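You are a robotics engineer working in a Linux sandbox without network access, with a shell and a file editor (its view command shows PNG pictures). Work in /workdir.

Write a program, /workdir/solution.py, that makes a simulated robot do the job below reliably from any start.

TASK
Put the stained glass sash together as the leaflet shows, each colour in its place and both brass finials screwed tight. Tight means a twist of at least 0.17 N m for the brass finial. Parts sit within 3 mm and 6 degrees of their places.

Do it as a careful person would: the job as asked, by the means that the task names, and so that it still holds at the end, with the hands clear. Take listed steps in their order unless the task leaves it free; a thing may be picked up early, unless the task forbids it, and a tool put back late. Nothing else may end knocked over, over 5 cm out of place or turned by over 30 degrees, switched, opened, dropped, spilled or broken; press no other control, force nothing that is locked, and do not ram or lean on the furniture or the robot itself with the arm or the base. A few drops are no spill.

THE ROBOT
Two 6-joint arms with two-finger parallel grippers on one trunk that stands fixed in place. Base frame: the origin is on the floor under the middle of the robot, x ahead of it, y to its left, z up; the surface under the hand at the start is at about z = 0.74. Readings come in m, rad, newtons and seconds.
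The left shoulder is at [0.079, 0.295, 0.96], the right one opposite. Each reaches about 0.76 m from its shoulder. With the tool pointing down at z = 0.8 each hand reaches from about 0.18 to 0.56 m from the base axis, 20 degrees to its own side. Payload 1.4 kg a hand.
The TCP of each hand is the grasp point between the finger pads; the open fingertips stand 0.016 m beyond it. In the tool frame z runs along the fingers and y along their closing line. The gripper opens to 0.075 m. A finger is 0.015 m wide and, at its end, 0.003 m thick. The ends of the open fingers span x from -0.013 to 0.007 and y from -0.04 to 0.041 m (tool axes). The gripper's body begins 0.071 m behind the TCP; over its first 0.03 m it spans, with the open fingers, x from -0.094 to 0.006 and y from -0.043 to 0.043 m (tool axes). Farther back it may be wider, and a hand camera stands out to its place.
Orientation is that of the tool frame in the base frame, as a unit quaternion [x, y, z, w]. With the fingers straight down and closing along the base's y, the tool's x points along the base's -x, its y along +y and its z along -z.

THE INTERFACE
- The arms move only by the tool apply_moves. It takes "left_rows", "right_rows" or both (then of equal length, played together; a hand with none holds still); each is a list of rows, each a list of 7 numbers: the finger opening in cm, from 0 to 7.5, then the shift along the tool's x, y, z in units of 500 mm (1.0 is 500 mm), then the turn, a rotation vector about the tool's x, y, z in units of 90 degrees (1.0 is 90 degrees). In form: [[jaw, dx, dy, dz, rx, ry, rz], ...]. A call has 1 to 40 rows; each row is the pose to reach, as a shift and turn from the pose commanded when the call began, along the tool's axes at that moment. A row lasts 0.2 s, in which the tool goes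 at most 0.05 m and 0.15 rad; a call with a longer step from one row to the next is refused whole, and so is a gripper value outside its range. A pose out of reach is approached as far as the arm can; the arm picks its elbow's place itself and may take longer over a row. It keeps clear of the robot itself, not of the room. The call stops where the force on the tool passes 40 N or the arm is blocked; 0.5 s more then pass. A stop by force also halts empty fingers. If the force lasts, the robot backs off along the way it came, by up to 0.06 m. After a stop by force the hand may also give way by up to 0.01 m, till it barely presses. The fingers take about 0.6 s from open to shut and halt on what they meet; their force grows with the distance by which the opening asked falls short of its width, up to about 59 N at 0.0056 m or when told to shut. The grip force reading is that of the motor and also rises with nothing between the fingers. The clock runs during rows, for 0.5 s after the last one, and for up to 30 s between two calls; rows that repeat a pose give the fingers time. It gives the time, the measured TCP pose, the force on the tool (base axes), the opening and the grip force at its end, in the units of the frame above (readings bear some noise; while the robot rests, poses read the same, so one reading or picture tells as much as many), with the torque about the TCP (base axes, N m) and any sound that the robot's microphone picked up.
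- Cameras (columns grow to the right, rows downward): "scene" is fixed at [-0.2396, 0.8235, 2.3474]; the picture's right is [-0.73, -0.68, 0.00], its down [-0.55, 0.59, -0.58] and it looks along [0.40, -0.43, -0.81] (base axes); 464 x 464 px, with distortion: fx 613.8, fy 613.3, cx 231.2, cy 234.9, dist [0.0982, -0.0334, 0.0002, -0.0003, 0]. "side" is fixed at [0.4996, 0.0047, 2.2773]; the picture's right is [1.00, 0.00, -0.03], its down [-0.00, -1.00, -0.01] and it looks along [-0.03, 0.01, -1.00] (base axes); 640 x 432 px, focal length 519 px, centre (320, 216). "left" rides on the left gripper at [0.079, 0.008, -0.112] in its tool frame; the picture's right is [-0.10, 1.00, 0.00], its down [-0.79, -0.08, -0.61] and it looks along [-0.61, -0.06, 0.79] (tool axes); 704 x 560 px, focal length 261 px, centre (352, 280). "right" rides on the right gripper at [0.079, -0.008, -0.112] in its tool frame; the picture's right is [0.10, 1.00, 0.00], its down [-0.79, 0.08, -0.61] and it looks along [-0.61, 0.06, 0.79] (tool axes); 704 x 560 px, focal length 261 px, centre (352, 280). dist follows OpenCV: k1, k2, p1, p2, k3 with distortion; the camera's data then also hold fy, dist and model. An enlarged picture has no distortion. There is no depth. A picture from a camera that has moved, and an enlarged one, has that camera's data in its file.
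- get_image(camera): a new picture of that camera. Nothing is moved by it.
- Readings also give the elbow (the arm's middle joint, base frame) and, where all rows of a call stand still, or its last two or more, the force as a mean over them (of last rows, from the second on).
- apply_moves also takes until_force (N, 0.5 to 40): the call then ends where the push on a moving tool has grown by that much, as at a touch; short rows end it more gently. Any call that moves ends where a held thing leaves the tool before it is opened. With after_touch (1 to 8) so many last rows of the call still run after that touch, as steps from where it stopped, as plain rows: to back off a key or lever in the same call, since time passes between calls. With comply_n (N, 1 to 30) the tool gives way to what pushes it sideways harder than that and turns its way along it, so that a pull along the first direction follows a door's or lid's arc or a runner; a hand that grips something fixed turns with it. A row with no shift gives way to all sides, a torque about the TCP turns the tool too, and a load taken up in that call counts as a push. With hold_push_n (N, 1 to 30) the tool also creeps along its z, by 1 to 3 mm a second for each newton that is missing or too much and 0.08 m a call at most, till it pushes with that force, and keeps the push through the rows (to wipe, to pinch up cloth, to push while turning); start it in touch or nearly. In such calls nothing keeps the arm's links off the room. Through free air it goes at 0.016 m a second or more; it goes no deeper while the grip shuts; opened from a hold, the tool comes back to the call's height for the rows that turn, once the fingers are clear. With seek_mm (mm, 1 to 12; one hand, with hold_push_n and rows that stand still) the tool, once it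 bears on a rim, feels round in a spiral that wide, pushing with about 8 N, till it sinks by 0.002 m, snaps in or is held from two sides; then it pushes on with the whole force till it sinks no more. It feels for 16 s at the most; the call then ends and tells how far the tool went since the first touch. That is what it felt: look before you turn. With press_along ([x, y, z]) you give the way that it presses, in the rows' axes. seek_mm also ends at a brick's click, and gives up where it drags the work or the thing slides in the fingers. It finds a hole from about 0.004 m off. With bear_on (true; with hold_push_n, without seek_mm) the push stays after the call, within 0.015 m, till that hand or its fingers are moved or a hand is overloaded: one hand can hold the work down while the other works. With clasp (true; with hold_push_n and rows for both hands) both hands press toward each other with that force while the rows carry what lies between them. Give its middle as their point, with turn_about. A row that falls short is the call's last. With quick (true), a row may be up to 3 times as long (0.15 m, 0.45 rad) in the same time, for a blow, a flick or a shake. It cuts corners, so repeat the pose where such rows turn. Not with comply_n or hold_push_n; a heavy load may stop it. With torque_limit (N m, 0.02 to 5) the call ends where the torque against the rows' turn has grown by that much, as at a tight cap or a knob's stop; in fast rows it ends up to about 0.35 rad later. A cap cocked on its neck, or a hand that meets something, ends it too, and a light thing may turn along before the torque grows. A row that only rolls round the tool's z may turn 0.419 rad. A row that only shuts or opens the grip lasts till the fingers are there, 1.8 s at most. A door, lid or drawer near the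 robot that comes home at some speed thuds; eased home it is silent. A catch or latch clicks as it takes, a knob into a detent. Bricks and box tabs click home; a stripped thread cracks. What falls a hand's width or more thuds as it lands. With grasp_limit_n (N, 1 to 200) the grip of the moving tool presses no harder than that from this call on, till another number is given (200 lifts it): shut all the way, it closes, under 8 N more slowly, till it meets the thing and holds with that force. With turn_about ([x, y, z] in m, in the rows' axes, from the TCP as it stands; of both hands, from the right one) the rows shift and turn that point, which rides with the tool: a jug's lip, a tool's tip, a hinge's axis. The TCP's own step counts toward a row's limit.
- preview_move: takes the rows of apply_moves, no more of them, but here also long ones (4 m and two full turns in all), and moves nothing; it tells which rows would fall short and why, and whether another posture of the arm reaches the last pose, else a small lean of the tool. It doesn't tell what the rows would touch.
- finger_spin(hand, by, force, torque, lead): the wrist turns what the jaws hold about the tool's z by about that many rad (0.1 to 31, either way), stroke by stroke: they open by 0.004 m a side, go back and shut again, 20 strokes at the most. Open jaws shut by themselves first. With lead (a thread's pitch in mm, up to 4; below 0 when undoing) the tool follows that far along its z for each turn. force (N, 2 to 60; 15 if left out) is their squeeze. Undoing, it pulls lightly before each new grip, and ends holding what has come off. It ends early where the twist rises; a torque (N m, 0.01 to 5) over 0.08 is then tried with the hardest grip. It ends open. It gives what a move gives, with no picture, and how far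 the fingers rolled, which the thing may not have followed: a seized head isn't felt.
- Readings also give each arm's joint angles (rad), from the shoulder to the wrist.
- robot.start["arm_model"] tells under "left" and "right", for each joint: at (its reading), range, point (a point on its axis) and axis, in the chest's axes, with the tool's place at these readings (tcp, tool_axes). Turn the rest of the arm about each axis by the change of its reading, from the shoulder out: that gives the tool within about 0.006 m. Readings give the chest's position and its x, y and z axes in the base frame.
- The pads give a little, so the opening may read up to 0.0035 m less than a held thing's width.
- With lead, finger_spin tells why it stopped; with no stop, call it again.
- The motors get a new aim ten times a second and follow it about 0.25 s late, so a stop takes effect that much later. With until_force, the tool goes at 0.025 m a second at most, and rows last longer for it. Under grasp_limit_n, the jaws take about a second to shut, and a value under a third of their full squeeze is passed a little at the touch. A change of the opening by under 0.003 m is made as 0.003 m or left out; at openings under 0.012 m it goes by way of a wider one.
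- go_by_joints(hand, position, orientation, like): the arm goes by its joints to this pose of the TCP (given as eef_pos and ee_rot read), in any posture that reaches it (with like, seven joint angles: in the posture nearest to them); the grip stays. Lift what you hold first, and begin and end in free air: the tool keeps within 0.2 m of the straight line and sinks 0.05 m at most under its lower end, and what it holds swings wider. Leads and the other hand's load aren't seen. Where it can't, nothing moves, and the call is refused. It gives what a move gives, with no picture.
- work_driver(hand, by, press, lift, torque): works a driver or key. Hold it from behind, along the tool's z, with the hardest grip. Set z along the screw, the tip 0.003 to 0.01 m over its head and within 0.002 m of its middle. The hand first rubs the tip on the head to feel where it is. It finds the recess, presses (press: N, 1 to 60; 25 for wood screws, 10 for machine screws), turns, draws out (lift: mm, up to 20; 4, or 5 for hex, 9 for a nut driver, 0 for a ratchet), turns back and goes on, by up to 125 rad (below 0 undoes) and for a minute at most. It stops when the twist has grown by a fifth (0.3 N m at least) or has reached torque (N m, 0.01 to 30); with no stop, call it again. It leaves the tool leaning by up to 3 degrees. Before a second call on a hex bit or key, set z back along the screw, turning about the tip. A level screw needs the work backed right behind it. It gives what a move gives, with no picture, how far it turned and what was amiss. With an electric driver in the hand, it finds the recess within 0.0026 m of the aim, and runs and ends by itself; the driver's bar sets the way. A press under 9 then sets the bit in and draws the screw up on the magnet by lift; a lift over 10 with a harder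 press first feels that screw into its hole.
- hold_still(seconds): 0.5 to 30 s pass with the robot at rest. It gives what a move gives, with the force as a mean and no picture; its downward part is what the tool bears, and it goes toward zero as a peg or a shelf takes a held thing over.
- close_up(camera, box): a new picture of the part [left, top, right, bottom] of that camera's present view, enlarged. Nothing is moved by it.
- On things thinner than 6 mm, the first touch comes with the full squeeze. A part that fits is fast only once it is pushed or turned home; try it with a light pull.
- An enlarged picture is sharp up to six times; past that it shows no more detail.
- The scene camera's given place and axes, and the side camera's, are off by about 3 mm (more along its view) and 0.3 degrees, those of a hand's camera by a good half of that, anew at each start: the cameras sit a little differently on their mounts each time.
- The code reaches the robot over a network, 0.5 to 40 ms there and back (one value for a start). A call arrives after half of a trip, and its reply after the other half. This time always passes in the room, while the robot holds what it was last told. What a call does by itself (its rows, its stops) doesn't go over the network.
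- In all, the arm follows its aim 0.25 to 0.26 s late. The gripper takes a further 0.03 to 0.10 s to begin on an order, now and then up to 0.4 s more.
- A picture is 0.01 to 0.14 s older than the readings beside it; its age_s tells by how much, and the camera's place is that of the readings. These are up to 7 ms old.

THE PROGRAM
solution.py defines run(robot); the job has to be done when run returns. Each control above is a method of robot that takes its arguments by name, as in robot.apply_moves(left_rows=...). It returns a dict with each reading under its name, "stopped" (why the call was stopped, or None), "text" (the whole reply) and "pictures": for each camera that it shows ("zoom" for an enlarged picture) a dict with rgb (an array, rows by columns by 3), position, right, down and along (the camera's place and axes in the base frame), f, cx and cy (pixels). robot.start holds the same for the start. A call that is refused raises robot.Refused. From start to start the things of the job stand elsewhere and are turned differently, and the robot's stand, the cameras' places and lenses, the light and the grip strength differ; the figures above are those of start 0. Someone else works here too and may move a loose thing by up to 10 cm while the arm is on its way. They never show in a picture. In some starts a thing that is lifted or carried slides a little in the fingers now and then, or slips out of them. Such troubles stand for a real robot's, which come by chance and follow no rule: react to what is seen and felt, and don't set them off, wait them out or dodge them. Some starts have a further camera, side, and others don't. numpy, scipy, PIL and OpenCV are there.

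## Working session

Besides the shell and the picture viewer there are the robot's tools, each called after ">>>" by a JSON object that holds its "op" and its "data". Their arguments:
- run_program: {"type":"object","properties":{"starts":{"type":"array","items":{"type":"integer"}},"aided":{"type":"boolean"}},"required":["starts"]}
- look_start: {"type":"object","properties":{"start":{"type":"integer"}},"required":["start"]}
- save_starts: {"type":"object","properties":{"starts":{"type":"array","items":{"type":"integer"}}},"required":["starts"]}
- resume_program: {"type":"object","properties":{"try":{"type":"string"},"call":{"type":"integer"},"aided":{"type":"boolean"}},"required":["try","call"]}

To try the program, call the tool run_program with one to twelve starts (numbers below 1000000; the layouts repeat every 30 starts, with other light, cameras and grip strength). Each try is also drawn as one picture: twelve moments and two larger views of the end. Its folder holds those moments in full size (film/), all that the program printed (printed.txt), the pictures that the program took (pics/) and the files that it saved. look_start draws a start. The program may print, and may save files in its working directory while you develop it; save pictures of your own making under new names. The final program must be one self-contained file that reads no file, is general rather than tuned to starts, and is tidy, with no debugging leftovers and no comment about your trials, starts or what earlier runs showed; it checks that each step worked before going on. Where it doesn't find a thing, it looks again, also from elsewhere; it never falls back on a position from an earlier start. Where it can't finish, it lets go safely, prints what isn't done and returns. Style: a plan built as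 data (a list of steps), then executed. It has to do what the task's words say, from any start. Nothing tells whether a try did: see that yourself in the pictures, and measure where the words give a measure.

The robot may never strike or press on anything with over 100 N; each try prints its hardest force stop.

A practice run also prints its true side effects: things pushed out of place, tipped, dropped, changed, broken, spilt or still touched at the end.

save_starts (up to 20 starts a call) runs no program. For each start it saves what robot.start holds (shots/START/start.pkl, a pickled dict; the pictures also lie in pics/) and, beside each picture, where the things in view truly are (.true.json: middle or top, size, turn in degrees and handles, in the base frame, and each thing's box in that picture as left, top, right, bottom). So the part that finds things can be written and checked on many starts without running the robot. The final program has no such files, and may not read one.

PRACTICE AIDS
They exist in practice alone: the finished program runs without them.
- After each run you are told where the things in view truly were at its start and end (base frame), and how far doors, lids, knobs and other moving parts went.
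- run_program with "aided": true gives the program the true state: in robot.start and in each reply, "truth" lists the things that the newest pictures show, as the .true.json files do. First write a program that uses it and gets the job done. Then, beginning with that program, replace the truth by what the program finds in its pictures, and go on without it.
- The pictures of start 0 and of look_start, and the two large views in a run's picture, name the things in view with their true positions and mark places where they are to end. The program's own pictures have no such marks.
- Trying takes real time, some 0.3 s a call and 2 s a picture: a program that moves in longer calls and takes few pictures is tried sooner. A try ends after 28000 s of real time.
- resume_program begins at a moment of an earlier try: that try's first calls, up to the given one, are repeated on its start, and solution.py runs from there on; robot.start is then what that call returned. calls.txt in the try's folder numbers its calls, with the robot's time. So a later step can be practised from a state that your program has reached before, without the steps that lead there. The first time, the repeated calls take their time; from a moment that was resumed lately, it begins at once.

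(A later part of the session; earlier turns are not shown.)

```bash
cd /workdir; sort -n /tmp/mem.txt | tail -1; ls runs/021_start69; for s in 60 61 62 64 65 67 68; do echo "== $s"; grep -e '###' -e '    at ' -e ' site ' -e '   ! ' runs/021_start$s/log.txt | sed -E 's/ w[0-9]+\]/]/; s/### Couldn.t //' | awk '{k=$0; sub(/^\[[^]]*\]/,"",k); if(!(k in seen)){seen[k]=1; print}}' | cut -c1-170 | grep -v 'torque grew' | head -24; done
```

```text
1353 6.02, 5.10, 3.28
log.txt
pics
printed.txt
solution.py
state_0000.pkl
state_0030.pkl
v0003.jpg
v0016.jpg
v0019.jpg
v0021.jpg
v0023.jpg
v0025.jpg
v0027.jpg
v0030.jpg
== 60
[60 94s] site (35,-5,90) bad 2 54s croL~ heaR finL^ fraL finR^
[60 94s] site (35,-3,90) bad 2 86s croR heaR finL^ fraL finR^
[60 94s] site (35,-0,-260) bad 2 126s croR heaR finL^ fraR finR^
[60 94s] site (36,2,90) bad 2 89s croR heaR finL^ fraL finR^
[60 94s] site (37,-0,90) bad 2 85s croR heaR finL^ fraL finR^
[60 94s] site (36,5,90) bad 2 103s croR heaR finL^ fraL finR^
[60 94s] site (33,-0,90) bad 2 126s croR heaR finL^ fraL finR^
[60 94s] site (36,7,90) bad 2 75s croR croL heaR finL^ fraL finR^
[95 191s] bring the frame and the parts in reach yet: the finial isn't where it was.
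[95 191s]     at prepare > carry > take > locate
[101 201s] site (35,-5,90) bad 2 34s finR~ finR^ finL finL^ fraL
[101 201s] site (35,-0,90) bad 2 33s finR~ finR^ finL finL^ fraL
[101 201s] site (35,-3,90) bad 2 36s finR~ finR^ finL finL^ fraL
[101 201s] site (35,-5,90) bad 2 34s finR~ finR^ finL finL^ fraR
[101 201s] site (38,-0,90) bad 2 34s croR finR~ finR^ finL finL^ fraL
[101 201s] site (35,2,90) bad 2 42s finR~ finR finR^ finR~ finR^ fraL
[101 201s] site (35,-1,-260) bad 2 34s finR~ finR^ finL finL^ fraR
[101 201s] site (36,-1,80) bad 2 33s croR finR~ finR^ finL finL^ fraL
[487 809s] set in the green pane at 0 mm yet: no hand can bring a green pane to its seat.
[487 809s]     at install > fetch
== 61
[36 58s] site (33,2,90) bad 14 4s croL heaR finR^ finL finL^
[36 58s] site (36,2,90) bad 14 4s croL heaR finR^ finL finL^
[36 58s] site (33,1,70) bad 0 5s croL heaR finR^ finL~ finL^ fraL
[111 193s] bring the frame and the parts in reach yet: the finial isn't where it was.
[111 193s]     at prepare > carry > locate
[120 206s]     at recover > put_away > set_down > locate
[126 214s] site (33,1,70) bad 0 2s finL^ fraL
[563 896s] put on the finial at -136 mm yet: the finial isn't where it was.
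[563 896s]     at install > take > locate
[715 1188s] put on the finial at 136 mm yet: no hand can bring a finial to its seat.
[715 1188s]     at install > fetch
== 62
[38 59s] site (33,-0,70) bad 0 5s croR heaR finR^ finL~ finL^ fraL
[40 72s] bring the frame and the parts in reach yet: the cross bar isn't where it was.
[40 72s]     at prepare > carry > take > locate
[46 84s] site (33,-0,70) bad 0 5s croR heaR finR^ finL finL^ fraL
[730 1208s] tighten the finial at 136 mm yet: the frame isn't where it was.
[730 1208s]     at tighten > screw > locate
== 64
[60 78s] site (37,6,90) bad 1 66s croR finR finR finR^ finL finL^ fraL croL~
[60 78s] site (37,2,90) bad 2 70s croL finR finR^ finL finL finL fraL croL~
[60 78s] site (37,9,90) bad 2 69s croL finR finR^ finL~ finR finL^ fraL croL~
[60 78s] site (37,5,-260) bad 2 94s croL finR finR^ finL finL finL fraR croL~
[60 78s] site (38,-0,90) bad 1 77s croL finR finR^ finL~ finL finL^ fraL croL~
[60 78s] site (36,7,-260) bad 2 91s croR finR finR finR finL finL^ fraR croL~
[60 78s] site (34,2,90) bad 1 79s croR heaL finR finR^ finL finL^ fraR croL~
[60 78s] site (33,4,-250) bad 2 139s heaR finR finR finR^ finL finL finL fraR croL~
[255 432s] set in the blue pane at 87.4 mm yet: the blue pane isn't where it was.
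[255 432s]     at install > take > locate
[604 903s] set in the green pane at 0 mm yet: no hand can bring a green pane to its seat.
[604 903s]     at install > fetch
== 65
[28 54s] site (33,1,90) bad 1 26s croL croL~ heaR finR^ finL^ fraR
[28 54s] site (35,5,80) bad 1 32s croR croL croL~ heaR finR^ finL^ fraL
[28 54s] site (33,-1,90) bad 1 59s croL croL~ heaR finR^ finL^ fraR
[28 54s] site (35,4,90) bad 1 27s croR croL croL~ heaR finR^ finL^ fraR
[28 54s] site (37,1,90) bad 1 27s croR croL croL~ heaR finR^ finL^ fraL
[28 54s] site (35,-0,80) bad 1 58s croR croL croL~ heaR finR^ finL^ fraL
[28 54s] site (35,7,80) bad 1 29s croR croL~ heaR finR^ finL^ fraL
[28 54s] site (34,10,90) bad 1 27s croR croL~ heaR finR^ finL^ fraR
[108 228s] bring the frame and the parts in reach yet: the finial isn't where it was.
[108 228s]     at prepare > carry > set_down > locate
[117 239s] site (33,1,90) bad 1 11s fraL
[117 239s] site (35,-0,90) bad 1 11s croR fraR
[117 239s] site (35,2,90) bad 1 11s fraL
[117 239s] site (38,-0,90) bad 1 11s croR fraL
[117 239s] site (35,1,80) bad 1 11s croR fraL
[117 239s] site (35,-1,80) bad 1 11s croR fraL
[117 239s] site (37,1,-260) bad 1 11s croR fraR
[117 239s] site (35,-1,-260) bad 1 11s fraR
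[125 287s]    ! apply_moves left hand out of reach, approached as far as the arm can: row 27 (row 27: the arm would meet the other arm; short by 0.008 m and 0.0 rad)
[126 292s]    ! apply_moves left hand out of reach, approached as far as the arm can: row 19 (row 19: the arm would meet the other arm; short by 0.003 m and 0.0 rad)
[128 303s]    ! apply_moves left hand out of reach, approached as far as the arm can: row 23 (row 23: the arm would meet the other arm; short by 0.003 m and 0.0 rad)
[131 306s]    ! apply_moves left hand out of reach, approached as far as the arm can: row 2 (row 2: the arm can't take that pose from this posture; short by 0.022 m and 0
[132 306s] bring the frame and the parts in reach yet: the frame isn't where it was.
[133 308s]    ! apply_moves left hand out of reach, approached as far as the arm can: row 1 (row 1: the arm can't take that pose from this posture; short by 0.01 m and 0.
== 67
[42 66s] site (34,-0,-250) bad 0 3s croL finR^ finL^ fraR
[74 134s] bring the frame and the parts in reach yet: the finial isn't where it was.
[74 134s]     at prepare > carry > set_down > locate
[83 150s] site (34,-0,-250) bad 0 2s finL^ fraL
== 68
[56 68s] site (37,-4,90) bad 0 3s croL~ heaR finR^ finL^ fraR
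[738 1146s] put on the finial at 136 mm yet: the finial isn't where it was.
[738 1146s]     at install > locate
[743 1157s]    ! apply_moves left hand out of reach, approached as far as the arm can: row 5 (row 5: the arm would meet the other arm; short by 0.016 m and 0.017 rad)
[752 1168s] tighten the finial at 136 mm yet: the frame isn't where it was.
[752 1168s]     at tighten > screw > locate
[754 1173s]    ! apply_moves left hand out of reach, approached as far as the arm can: row 6 (row 6: joint 4, 6 at its end (1 is at the shoulder); short by 0.004 m and 0.
[755 1174s]    ! apply_moves left hand out of reach, approached as far as the arm can: row 2 (row 2: joint 4 at its end (1 is at the shoulder); short by 0.021 m and 0.035
[759 1179s]    ! apply_moves left hand out of reach, approached as far as the arm can: row 2 (row 2: joint 4, 6 at its end (1 is at the shoulder); short by 0.008 m and 0.
[762 1180s]    ! apply_moves left hand out of reach, approached as far as the arm can: row 1 (row 1: joint 4, 6 at its end (1 is at the shoulder); short by 0.02 m and 0.0
[763 1181s]    ! apply_moves left hand out of reach, approached as far as the arm can: row 1 (row 1: joint 4, 6 at its end (1 is at the shoulder); short by 0.019 m and 0.
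[765 1190s]    ! apply_moves left hand out of reach, approached as far as the arm can: row 3 (row 3: joint 6 at its end (1 is at the shoulder); short by 0.024 m and 0.035
[766 1191s]    ! apply_moves left hand out of reach, approached as far as the arm can: row 2 (row 2: joint 6 at its end (1 is at the shoulder); short by 0.02 m and 0.017 
[767 1192s]    ! apply_moves left hand out of reach, approached as far as the arm can: row 2 (row 2: joint 4, 6 at its end (1 is at the shoulder); short by 0.009 m and 0.
[769 1201s] tighten the finial at 136 mm yet: the fingers didn't close on the finial.
[769 1201s]     at tighten > screw > twist
[771 1204s]    ! apply_moves left hand out of reach, approached as far as the arm can: row 4 (row 4: joint 4, 6 at its end (1 is at the shoulder); short by 0.02 m and 0.0
[775 1206s]    ! apply_moves left hand out of reach, approached as far as the arm can: row 1 (row 1: joint 4, 6 at its end (1 is at the shoulder); short by 0.025 m and 0.
[776 1207s]    ! apply_moves left hand out of reach, approached as far as the arm can: row 1 (row 1: joint 4, 6 at its end (1 is at the shoulder); short by 0.024 m and 0.
[779 1231s]    ! apply_moves heard: thud
[780 1234s]    ! apply_moves left hand out of reach, approached as far as the arm can: row 14 (row 14: joint 6 at its end (1 is at the shoulder); short by 0.004 m and 0.0
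[783 1247s]    ! apply_moves left hand out of reach, approached as far as the arm can: row 2 (row 2: joint 4 at its end (1 is at the shoulder); short by 0.019 m and 0.017
[785 1252s]    ! apply_moves left hand out of reach, approached as far as the arm can: row 3 (row 3: joint 4 at its end (1 is at the shoulder); short by 0.008 m and 0.0 r
[787 1256s]    ! apply_moves left hand out of reach, approached as far as the arm can: row 1 (row 1: joint 4 at its end (1 is at the shoulder); short by 0.023 m and 0.017
```

View /workdir/runs/021_start67/film.png

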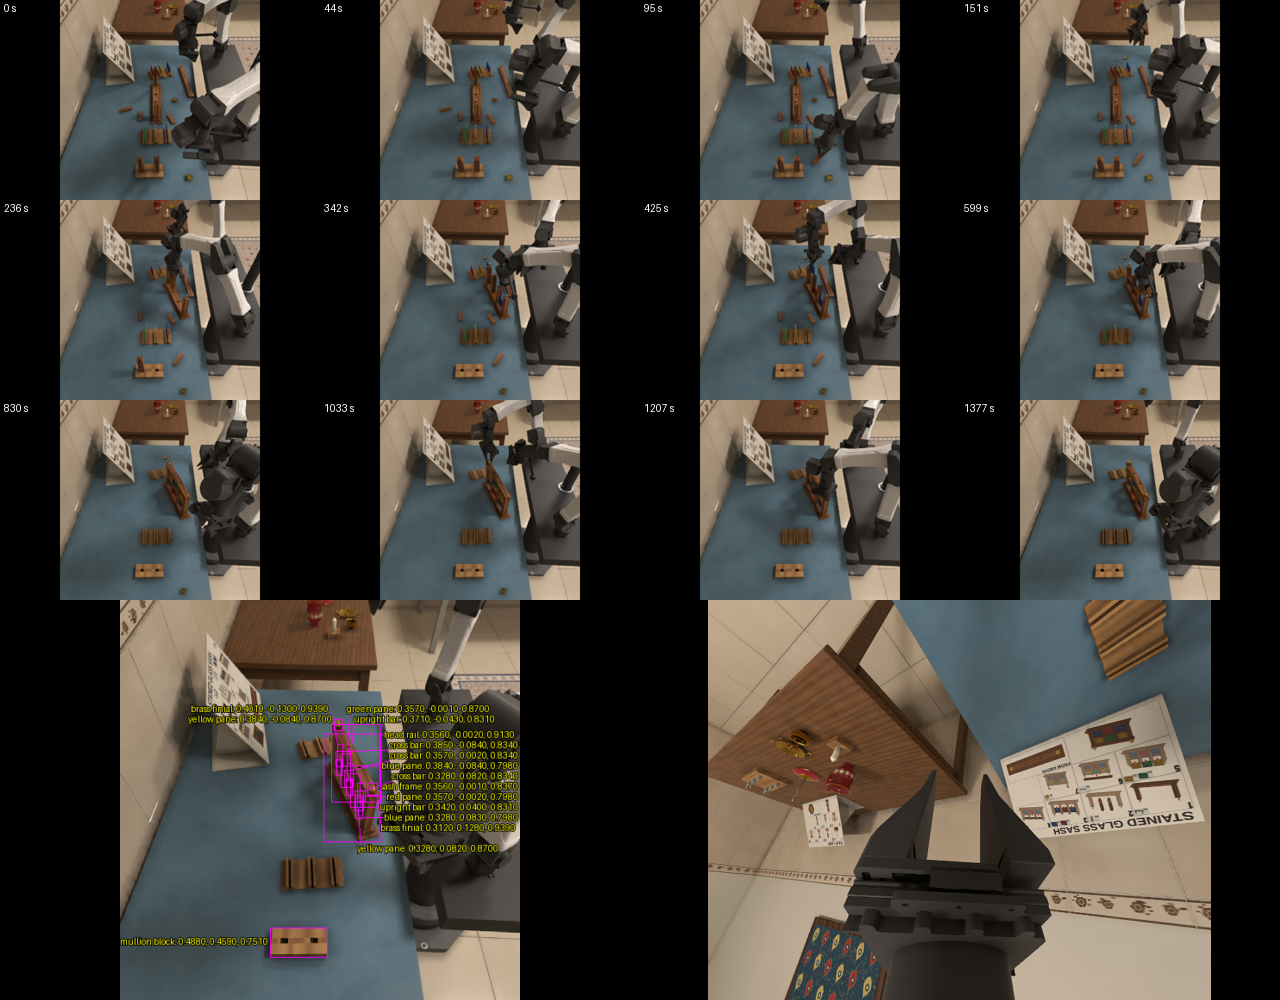

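```bash
cd /workdir; wc -l src/*.py dev/*.py; ls runs | tail -12
```

```text
   155 src/a_geometry.py
   166 src/b_shapes.py
   243 src/c_model.py
   185 src/d_arm.py
   182 src/e_scene.py
   146 src/f_search.py
    90 src/g_grasps.py
   115 src/h_hands.py
   285 src/i_plan.py
    97 src/j_survey.py
   238 src/k_work.py
   177 src/l_main.py
    27 dev/devlib.py
    32 dev/ex1.py
    13 dev/ex10.py
    51 dev/ex2.py
    35 dev/ex3.py
    45 dev/ex4.py
    32 dev/ex5.py
    26 dev/ex6.py
    38 dev/ex7.py
    43 dev/ex8.py
    50 dev/ex9.py
    57 dev/ex_base.py
    24 dev/full.py
    76 dev/geom.py
    61 dev/kin.py
    29 dev/mock.py
    49 dev/models_dev.py
    83 dev/trace.py
    74 dev/vision_dev.py
  2924 total
020_start39
020_start41
020_start43
020_start46
021_start60
021_start61
021_start62
021_start64
021_start65
021_start67
021_start68
021_start69
```

```bash
cd /workdir; cat src/a_geometry.py src/b_shapes.py
```

```text
"""Assembles the stained glass sash.

The program keeps a model of the table top, with the pose of every part, of both hands and of the cameras in one
Kalman filter. Pictures correct the model by fitting the parts' edges; all moves are planned in the model.
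"""
import itertools
from collections import namedtuple

import cv2
import numpy as np
from scipy.linalg import block_diag
from scipy.sparse.csgraph import dijkstra
from scipy.spatial import ConvexHull
from scipy.spatial.distance import cdist
from scipy.spatial.transform import Rotation

# ---------------------------------------------------------------------------------------------------------------------
# Geometry. Lengths are in metres, angles in radians; a pose is a 4 x 4 matrix, a twist a shift and a rotation vector.

MM, DEG = 0.001, np.pi / 180
X, Y, Z = np.eye(3)
TABLE_Z = 0.74


class Trouble(Exception):
    """A step did not work out."""


def unit(v):
    return v / np.maximum(np.linalg.norm(v, axis=-1, keepdims=True), 1e-12)


def skew(v):
    return np.array([[0, -v[2], v[1]], [v[2], 0, -v[0]], [-v[1], v[0], 0]])


def shift(v):
    """The pose (or poses) that only shifts by v."""
    v = np.asarray(v, float)
    T = np.zeros(v.shape[:-1] + (4, 4)) + np.eye(4)
    T[..., :3, 3] = v
    return T


def turn(axis, angle):
    """The pose (or poses) that only turns about a unit axis."""
    angle = np.asarray(angle, float)[..., None, None]
    K = np.pad(skew(axis), (0, 1))
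    return np.eye(4) + np.sin(angle) * K + (1 - np.cos(angle)) * (K @ K)


def pose(position, rotation):
    T = shift(position)
    T[:3, :3] = rotation.as_matrix()
    return T


def inverse(T):
    out = np.zeros_like(T)
    out[..., :3, :3] = np.swapaxes(T[..., :3, :3], -1, -2)
    out[..., :3, 3] = -np.einsum("...ji,...j->...i", T[..., :3, :3], T[..., :3, 3])
    out[..., 3, 3] = 1
    return out


def apply(T, points):
    """Points (n x 3) carried by a pose, or by each of many poses."""
    return np.asarray(points, float) @ np.swapaxes(T[..., :3, :3], -1, -2) + T[..., None, :3, 3]


def as_pose(twist):
    return pose(twist[:3], Rotation.from_rotvec(twist[3:]))


def as_twist(T):
    return np.r_[T[:3, 3], Rotation.from_matrix(T[:3, :3]).as_rotvec()]


def adjoint(T):
    """Carries a twist from the axes of T to the outer axes."""
    R = T[:3, :3]
    return np.block([[R, skew(T[:3, 3]) @ R], [np.zeros((3, 3)), R]])


def between(A, B, count):
    """Poses on the straight way from A (left out) to B."""
    step = as_twist(inverse(A) @ B)
    return np.array([A @ as_pose(step * (k + 1) / count) for k in range(count)])


def grid(*axes):
    return np.array(list(itertools.product(*axes)), float)


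# ---------------------------------------------------------------------------------------------------------------------
# Kinematics of the arms, for one set of joint angles or for many at once.

SIDE = {"left": 1.0, "right": -1.0}
JOINT_LOW = np.array([-2.583, -1.536, 0.035, -1.536, 0.035, -2.059])
JOINT_HIGH = np.array([3.019, 2.059, 3.054, 1.536, 3.107, 2.059])
JOINT_ZERO = np.array([0, 0, 0, 0, np.pi / 2, 0])
LINKS = np.array([[0.02, 0, 0], [0, 0, 0.264], [-0.06, 0, 0.245], [0, 0, 0.074], [0, 0, 0], [0.044, 0, 0.1663]])
ARM_MASSES = [(1, LINKS[1] / 2, 1.2), (2, LINKS[2] / 2, 1.0), (3, LINKS[3] / 2, 0.85), (5, [0, 0, 0.066], 0.6)]


def arm_base(hand):
    return np.array([0.06, 0.3 * SIDE[hand], 0.96])


def joint_axes(hand):
    return np.array([-SIDE[hand] * Z, Y, Y, Y, -SIDE[hand] * X, -SIDE[hand] * Z])


def chain(hand, q):
    """The poses of the six links, each at its joint, and last that of the tool."""
    T, poses = shift(arm_base(hand)), []
    for j, axis in enumerate(joint_axes(hand)):
        poses.append(T @ turn(axis, q[..., j] - JOINT_ZERO[j]))
        T = poses[-1] @ shift(LINKS[j])
    return np.stack(poses + [T], axis=-3)


def joint_twists(hand, links):
    """The twist that a turn of each joint gives the tool (6 x 6, in base axes about the base's origin)."""
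    axes = np.einsum("jab,jb->ja", links[:6, :3, :3], joint_axes(hand))
    return np.vstack([np.cross(links[:6, :3, 3], axes).T, axes.T])


def joints_for(hand, T):
    """The joint angles, elbow up, that put the tool at T; NaN where T is too far away."""
    side, R = SIDE[hand], T[..., :3, :3]
    wrist = T[..., :3, 3] - R @ LINKS[5] - arm_base(hand)
    heading = np.arctan2(wrist[..., 1], wrist[..., 0])
    R = turn(Z, -heading)[..., :3, :3] @ R
    pitch = np.arctan2(R[..., 0, 2], R[..., 2, 2]) % (2 * np.pi)
    lean = np.arcsin(np.clip(R[..., 1, 2], -1, 1))
    roll = np.arctan2(R[..., 1, 0], R[..., 1, 1])
    out = np.hypot(wrist[..., 0], wrist[..., 1]) - LINKS[0, 0] - LINKS[3, 2] * np.sin(pitch)
    up = wrist[..., 2] - LINKS[3, 2] * np.cos(pitch)
    upper, fore = np.linalg.norm(LINKS[1:3], axis=1)
    cos = (out ** 2 + up ** 2 - upper ** 2 - fore ** 2) / (2 * upper * fore)
    bend = np.arccos(np.where(np.abs(cos) <= 1, cos, np.nan))
    shoulder = np.arctan2(out, up) - np.arctan2(fore * np.sin(bend), upper + fore * cos)
    elbow = bend + np.arctan2(-LINKS[2, 0], LINKS[2, 2])
    return np.stack([-side * heading, shoulder, elbow, pitch - shoulder - elbow, np.pi / 2 + side * lean, -side * roll], -1)


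def gravity_load(hand, links, masses):
    """The torque at each joint from masses, each given as link, centre and kg."""
    axes = np.einsum("...jab,jb->...ja", links[..., :6, :3, :3], joint_axes(hand))
    load = np.zeros(axes.shape[:-1])
    for k, centre, mass in masses:
        lever = apply(links[..., k, :, :], [centre]) - links[..., :6, :3, 3]
        load += (np.arange(6) <= k) * np.sum(axes * np.cross(lever, -9.81 * mass * Z), axis=-1)
    return load


# ---------------------------------------------------------------------------------------------------------------------
# The shapes of the parts. Their sizes are given in mm; each stands on its own origin, with its length along x.

TABLE, WOOD, BRASS, RED, GREEN, BLUE, YELLOW, PAPER, STEEL, HOLE, UNKNOWN = range(11)
COLOURS = np.array([[85, 115, 138], [155, 100, 58], [170, 130, 40], [170, 30, 30], [20, 125, 60], [30, 60, 160],
                    [205, 145, 15], [205, 195, 182], [140, 140, 140], [35, 22, 12], [0, 0, 0]], float)
GLASS = {"red": RED, "green": GREEN, "blue": BLUE, "yellow": YELLOW}
RAIL_TOP, STILE_TOP, STUD_TOP, STUD_X, MORTISE_X, BAY_X, RACK_PITCH = 26, 163, 195, 136, 43.7, 87.4, 60


class Solids:
    """A union of convex solids, each given by its corners."""

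    def __init__(self, clouds):
        self.hulls = [ConvexHull(cloud) for cloud in clouds]
        planes = [np.unique(np.round(hull.equations, 7) + 0.0, axis=0) for hull in self.hulls]
        self.planes, self.firsts = np.vstack(planes), np.cumsum([0] + [len(p) for p in planes[:-1]])

    def distance(self, points):
        """How far each point lies outside, at least; below zero it lies inside."""
        heights = points @ self.planes[:, :3].T + self.planes[:, 3]
        return np.maximum.reduceat(heights, self.firsts, axis=1).min(axis=1)

    def hits(self, origin, rays):
        """Where each ray first enters, as a multiple of the ray; infinite where it misses."""
        slope = rays @ self.planes[:, :3].T
        t = -(self.planes[:, :3] @ origin + self.planes[:, 3]) / np.where(np.abs(slope) < 1e-12, 1e-12, slope)
        enter = np.maximum.reduceat(np.where(slope <= -1e-12, t, -np.inf), self.firsts, axis=1)
        leave = np.minimum.reduceat(np.where(slope > -1e-12, t, np.inf), self.firsts, axis=1)
        return np.where((enter < leave) & (leave > 0), enter, np.inf).min(axis=1)

    def edges(self):
        """Each edge as its two ends, the normals of its two faces and the number of its solid."""
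        for k, hull in enumerate(self.hulls):
            for face, (corners, beside) in enumerate(zip(hull.simplices, hull.neighbors)):
                for opposite, other in enumerate(beside):
                    n1, n2 = hull.equations[[face, other], :3]
                    if other > face and n1 @ n2 < 0.99999:
                        yield (*hull.points[np.delete(corners, opposite)], n1, n2, k)


def along(a, b, spacing):
    count = max(1, int(np.linalg.norm(b - a) / spacing))
    return a + (np.arange(count)[:, None] + 0.5) / count * (b - a)


class Shape(Solids):
    """A part: its solids, a rough hull to keep clear of, and points along the edges that can show in a picture."""

    def __init__(self, material, solids, steel=(), holes=(), doubt=0.08, spacing=1.5):
        clouds = [np.asarray(cloud) * MM for cloud in (*solids, *steel)]
        super().__init__(clouds)
        self.material, self.doubt, self.spacing = material, doubt * MM, spacing * MM
        self.rough = Solids([cloud if len(cloud) <= 8 else bounding_box(cloud) for cloud in clouds])
        self.box = bounding_box(np.vstack(clouds))
        self.centre, self.radius = self.box.mean(axis=0), np.linalg.norm(np.ptp(self.box, axis=0)) / 2
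        inner = np.random.default_rng(0).uniform(self.box[0], self.box[-1], (4000, 3))
        self.inner = inner[self.distance(inner) < 0][:int(30 + 400 * self.radius)]
        self.skin = np.vstack([[a, *along(a, b, 8 * MM), b] for a, b, *_ in self.rough.edges()])
        self.skin = self.skin[np.unique(np.round(self.skin / (3 * MM)), axis=0, return_index=True)[1]]
        edges = [(a, b, n1, n2, material if k < len(solids) else STEEL) for a, b, n1, n2, k in self.edges()]
        for rim in holes:
            edges += [(a, b, Z, np.cross(Z, unit(b - a)), HOLE) for a, b in zip(rim * MM, np.roll(rim, -1, axis=0) * MM)]
        rows = np.array([[*point, *unit(b - a), *n1, *n2, kind, number] for number, (a, b, n1, n2, kind) in enumerate(edges)
                         for point in along(a, b, self.spacing)])
        rows = rows[(rows[:, 12] == HOLE) | self.is_crease(rows[:, :3], rows[:, 3:6], rows[:, 6:9])]
        self.points, self.tangents, self.normals1, self.normals2 = (rows[:, i:i + 3] for i in (0, 3, 6, 9))
        self.materials, self.edge_numbers = rows[:, 12:].astype(int).T
        self.rounded = np.sum(self.normals1 * self.normals2, axis=1) > 0.85

    def is_crease(self, points, tangents, normals):
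        """Tells the true edges from those that lie inside the part, or flat in one of its faces."""
        across = np.cross(tangents, normals)
        inside = sum(self.distance(points + 0.2 * MM * (np.cos(a) * normals + np.sin(a) * across)) < 0
                     for a in (np.arange(32) + 0.5) * np.pi / 16)
        return (inside != 16) & (inside < 29)


def bounding_box(points):
    return grid(*zip(points.min(axis=0), points.max(axis=0)))


def span(width, middle=0.0):
    return middle - width / 2, middle + width / 2


def lathe(profile, x=0.0, sides=16):
    return np.array([[x + r * np.cos(a), r * np.sin(a), z] for r, z in profile for a in np.arange(sides) * 2 * np.pi / sides])


def prism(xs, section):
    return np.array([[x, y, z] for x in xs for y, z in section])


def slab(length, width, height, radius):
    """A board with rounded edges."""
    ball = lathe([(radius * np.cos(a), radius * np.sin(a)) for a in np.arange(-90, 91, 30) * DEG], sides=8)
    return np.vstack([ball + c for c in grid(span(length - 2 * radius), span(width - 2 * radius), (radius, height - radius))])


def cheeks(xs, foot, top):
    """The two walls of a groove for the glass, with its wider mouth at the top."""
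    return [prism(xs, [(s * 2.5, foot), (s * 12, foot), (s * 12, top), (s * 4.5, top), (s * 2.5, top - 3.3)]) for s in (-1, 1)]


def make_shapes():
    frame = [slab(326, 70, 8, 3.5), grid(span(306), span(40), (8, RAIL_TOP))]
    upright = [grid(span(10), span(16), (0, 17)), grid(span(10), span(24), (17, 154)),
               lathe([(4.3, 154), (4.3, 159), (1.6, 164)])]
    cross_bar = [grid(span(65.7), span(6.7), (3.3, 10.7)), grid(span(76), span(4), span(7.2, 7))]
    rack = [slab(90, 170, 6, 2.9)]
    for s in (-1, 1):
        frame += [grid((s * 126.1, s * 148), span(24), (RAIL_TOP, STILE_TOP)), *cheeks((s * 121.1, s * 126.1), RAIL_TOP, STILE_TOP)]
        upright += cheeks((s * 5, s * 10), 17, 154)
        cross_bar.append(prism(span(65.7), [(s * y, z) for y, z in ((10, 0), (10, 14), (4.7, 14), (3.35, 10.7), (3.35, 3.3), (4.7, 0))]))
        rack += [grid(span(89.6), span(7.1, k * RACK_PITCH + s * 6.35), (6, 19.5)) for k in (-1, 0, 1)]
    studs = [lathe([(3, STILE_TOP), (3, STUD_TOP - 1), (2, STUD_TOP)], s * STUD_X, 12) for s in (-1, 1)]
    mortises = [grid(span(10.4, s * MORTISE_X), span(16.5), [RAIL_TOP])[[0, 2, 3, 1]] for s in (-1, 1)]
    bores = [lathe([(r, 20)], s * x) for s in (-1, 1) for r, x in ((3.5, STUD_X), (4.5, MORTISE_X))]
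    finial = [lathe([(12.5, 0), (12.5, 14.4)], sides=24), lathe([(12.4, 14.4), (9.7, 20.8), (3.75, 25.6)], sides=24),
              lathe([(3.75, 25.6), (1, 32)], sides=12)]
    leaflet = [prism(span(420), [(0, 0), (3, 0), (148, 274), (151, 274)]), grid(span(420), (0, 200), (0, 2))]
    return {"frame": Shape(WOOD, frame, studs, mortises), "upright": Shape(WOOD, upright), "cross bar": Shape(WOOD, cross_bar),
            "head rail": Shape(WOOD, [grid(span(306), span(30), (0, 20))], holes=bores),
            "finial": Shape(BRASS, finial, doubt=0.2), "rack": Shape(WOOD, rack, spacing=3),
            "block": Shape(WOOD, [grid(span(60), span(130), (0, 23))], doubt=0.3, spacing=3),
            "leaflet": Shape(PAPER, leaflet, spacing=20),
            **{name + " pane": Shape(glass, [grid(span(76), span(4), (0, 64))]) for name, glass in GLASS.items()}}


SHAPES = make_shapes()

# The robot as balls (x, y, z, radius). A finger is a wedge: straight on the camera's side, slanted on the other.
FINGER_Z = [-58, -51, -46, -37, -21, 0, 16]
FINGER_BACK, FINGER_THICKNESS, FINGER_FRONT = [-97, -97, -80, -60, -40, -19, -5], [38, 36, 32, 26, 18, 10, 3], 8


def finger_balls():
    balls = []
    for z in (14.5, 11, 7, 2, -4, -12, -21, -31, -42):
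        radius, back = np.interp(z, FINGER_Z, FINGER_THICKNESS) / 2, np.interp(z, FINGER_Z, FINGER_BACK)
        xs = np.linspace(back + 1.3 * radius, FINGER_FRONT - radius, int((FINGER_FRONT - back) / radius / 1.3))
        balls += [[x, radius, z, radius] for x in xs]
    for z in np.arange(10, -52, -5):
        balls += [[np.interp(z, FINGER_Z, FINGER_BACK) + 2, 1.5, z, 1.5], [FINGER_FRONT - 1.5, 1.5, z, 1.5]]
    return np.array(balls + [[x, y, -58, 9] for x in np.linspace(-92, 0, 7) for y in (9, 29)]) * MM


FINGER_BALLS = finger_balls()
HAND_BALLS = np.vstack([grid(np.linspace(-88, -3, 5), (-31, -10, 10, 31), [-75], [16]), grid([-44], [0], (-110, -140), [36]),
                        [[-80, 0, -100, 20]]]) * MM
CAMERA_BALLS = np.vstack([grid(np.arange(-5, 70, 14), [0], [-122], [9]), [[88, 0, -122, 25]]]) * MM
ARM_BALLS = [(1, LINKS[1], 5, 0.05), (2, LINKS[2], 7, 0.042), (3, LINKS[3], 2, 0.04)]


def hand_balls(opening):
    finger = FINGER_BALLS + [0, opening / 2, 0, 0]
    return np.vstack([finger, finger * [1, -1, 1, 1], HAND_BALLS, CAMERA_BALLS])


def arm_balls(links):
    """The centres and radii of the balls that make up an arm without its hand."""
    centres = [apply(links[..., k, :, :], np.linspace(link / count, link, count)) for k, link, count, _ in ARM_BALLS]
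    return np.concatenate(centres, axis=-2), np.concatenate([[radius] * count for _, _, count, radius in ARM_BALLS])
```

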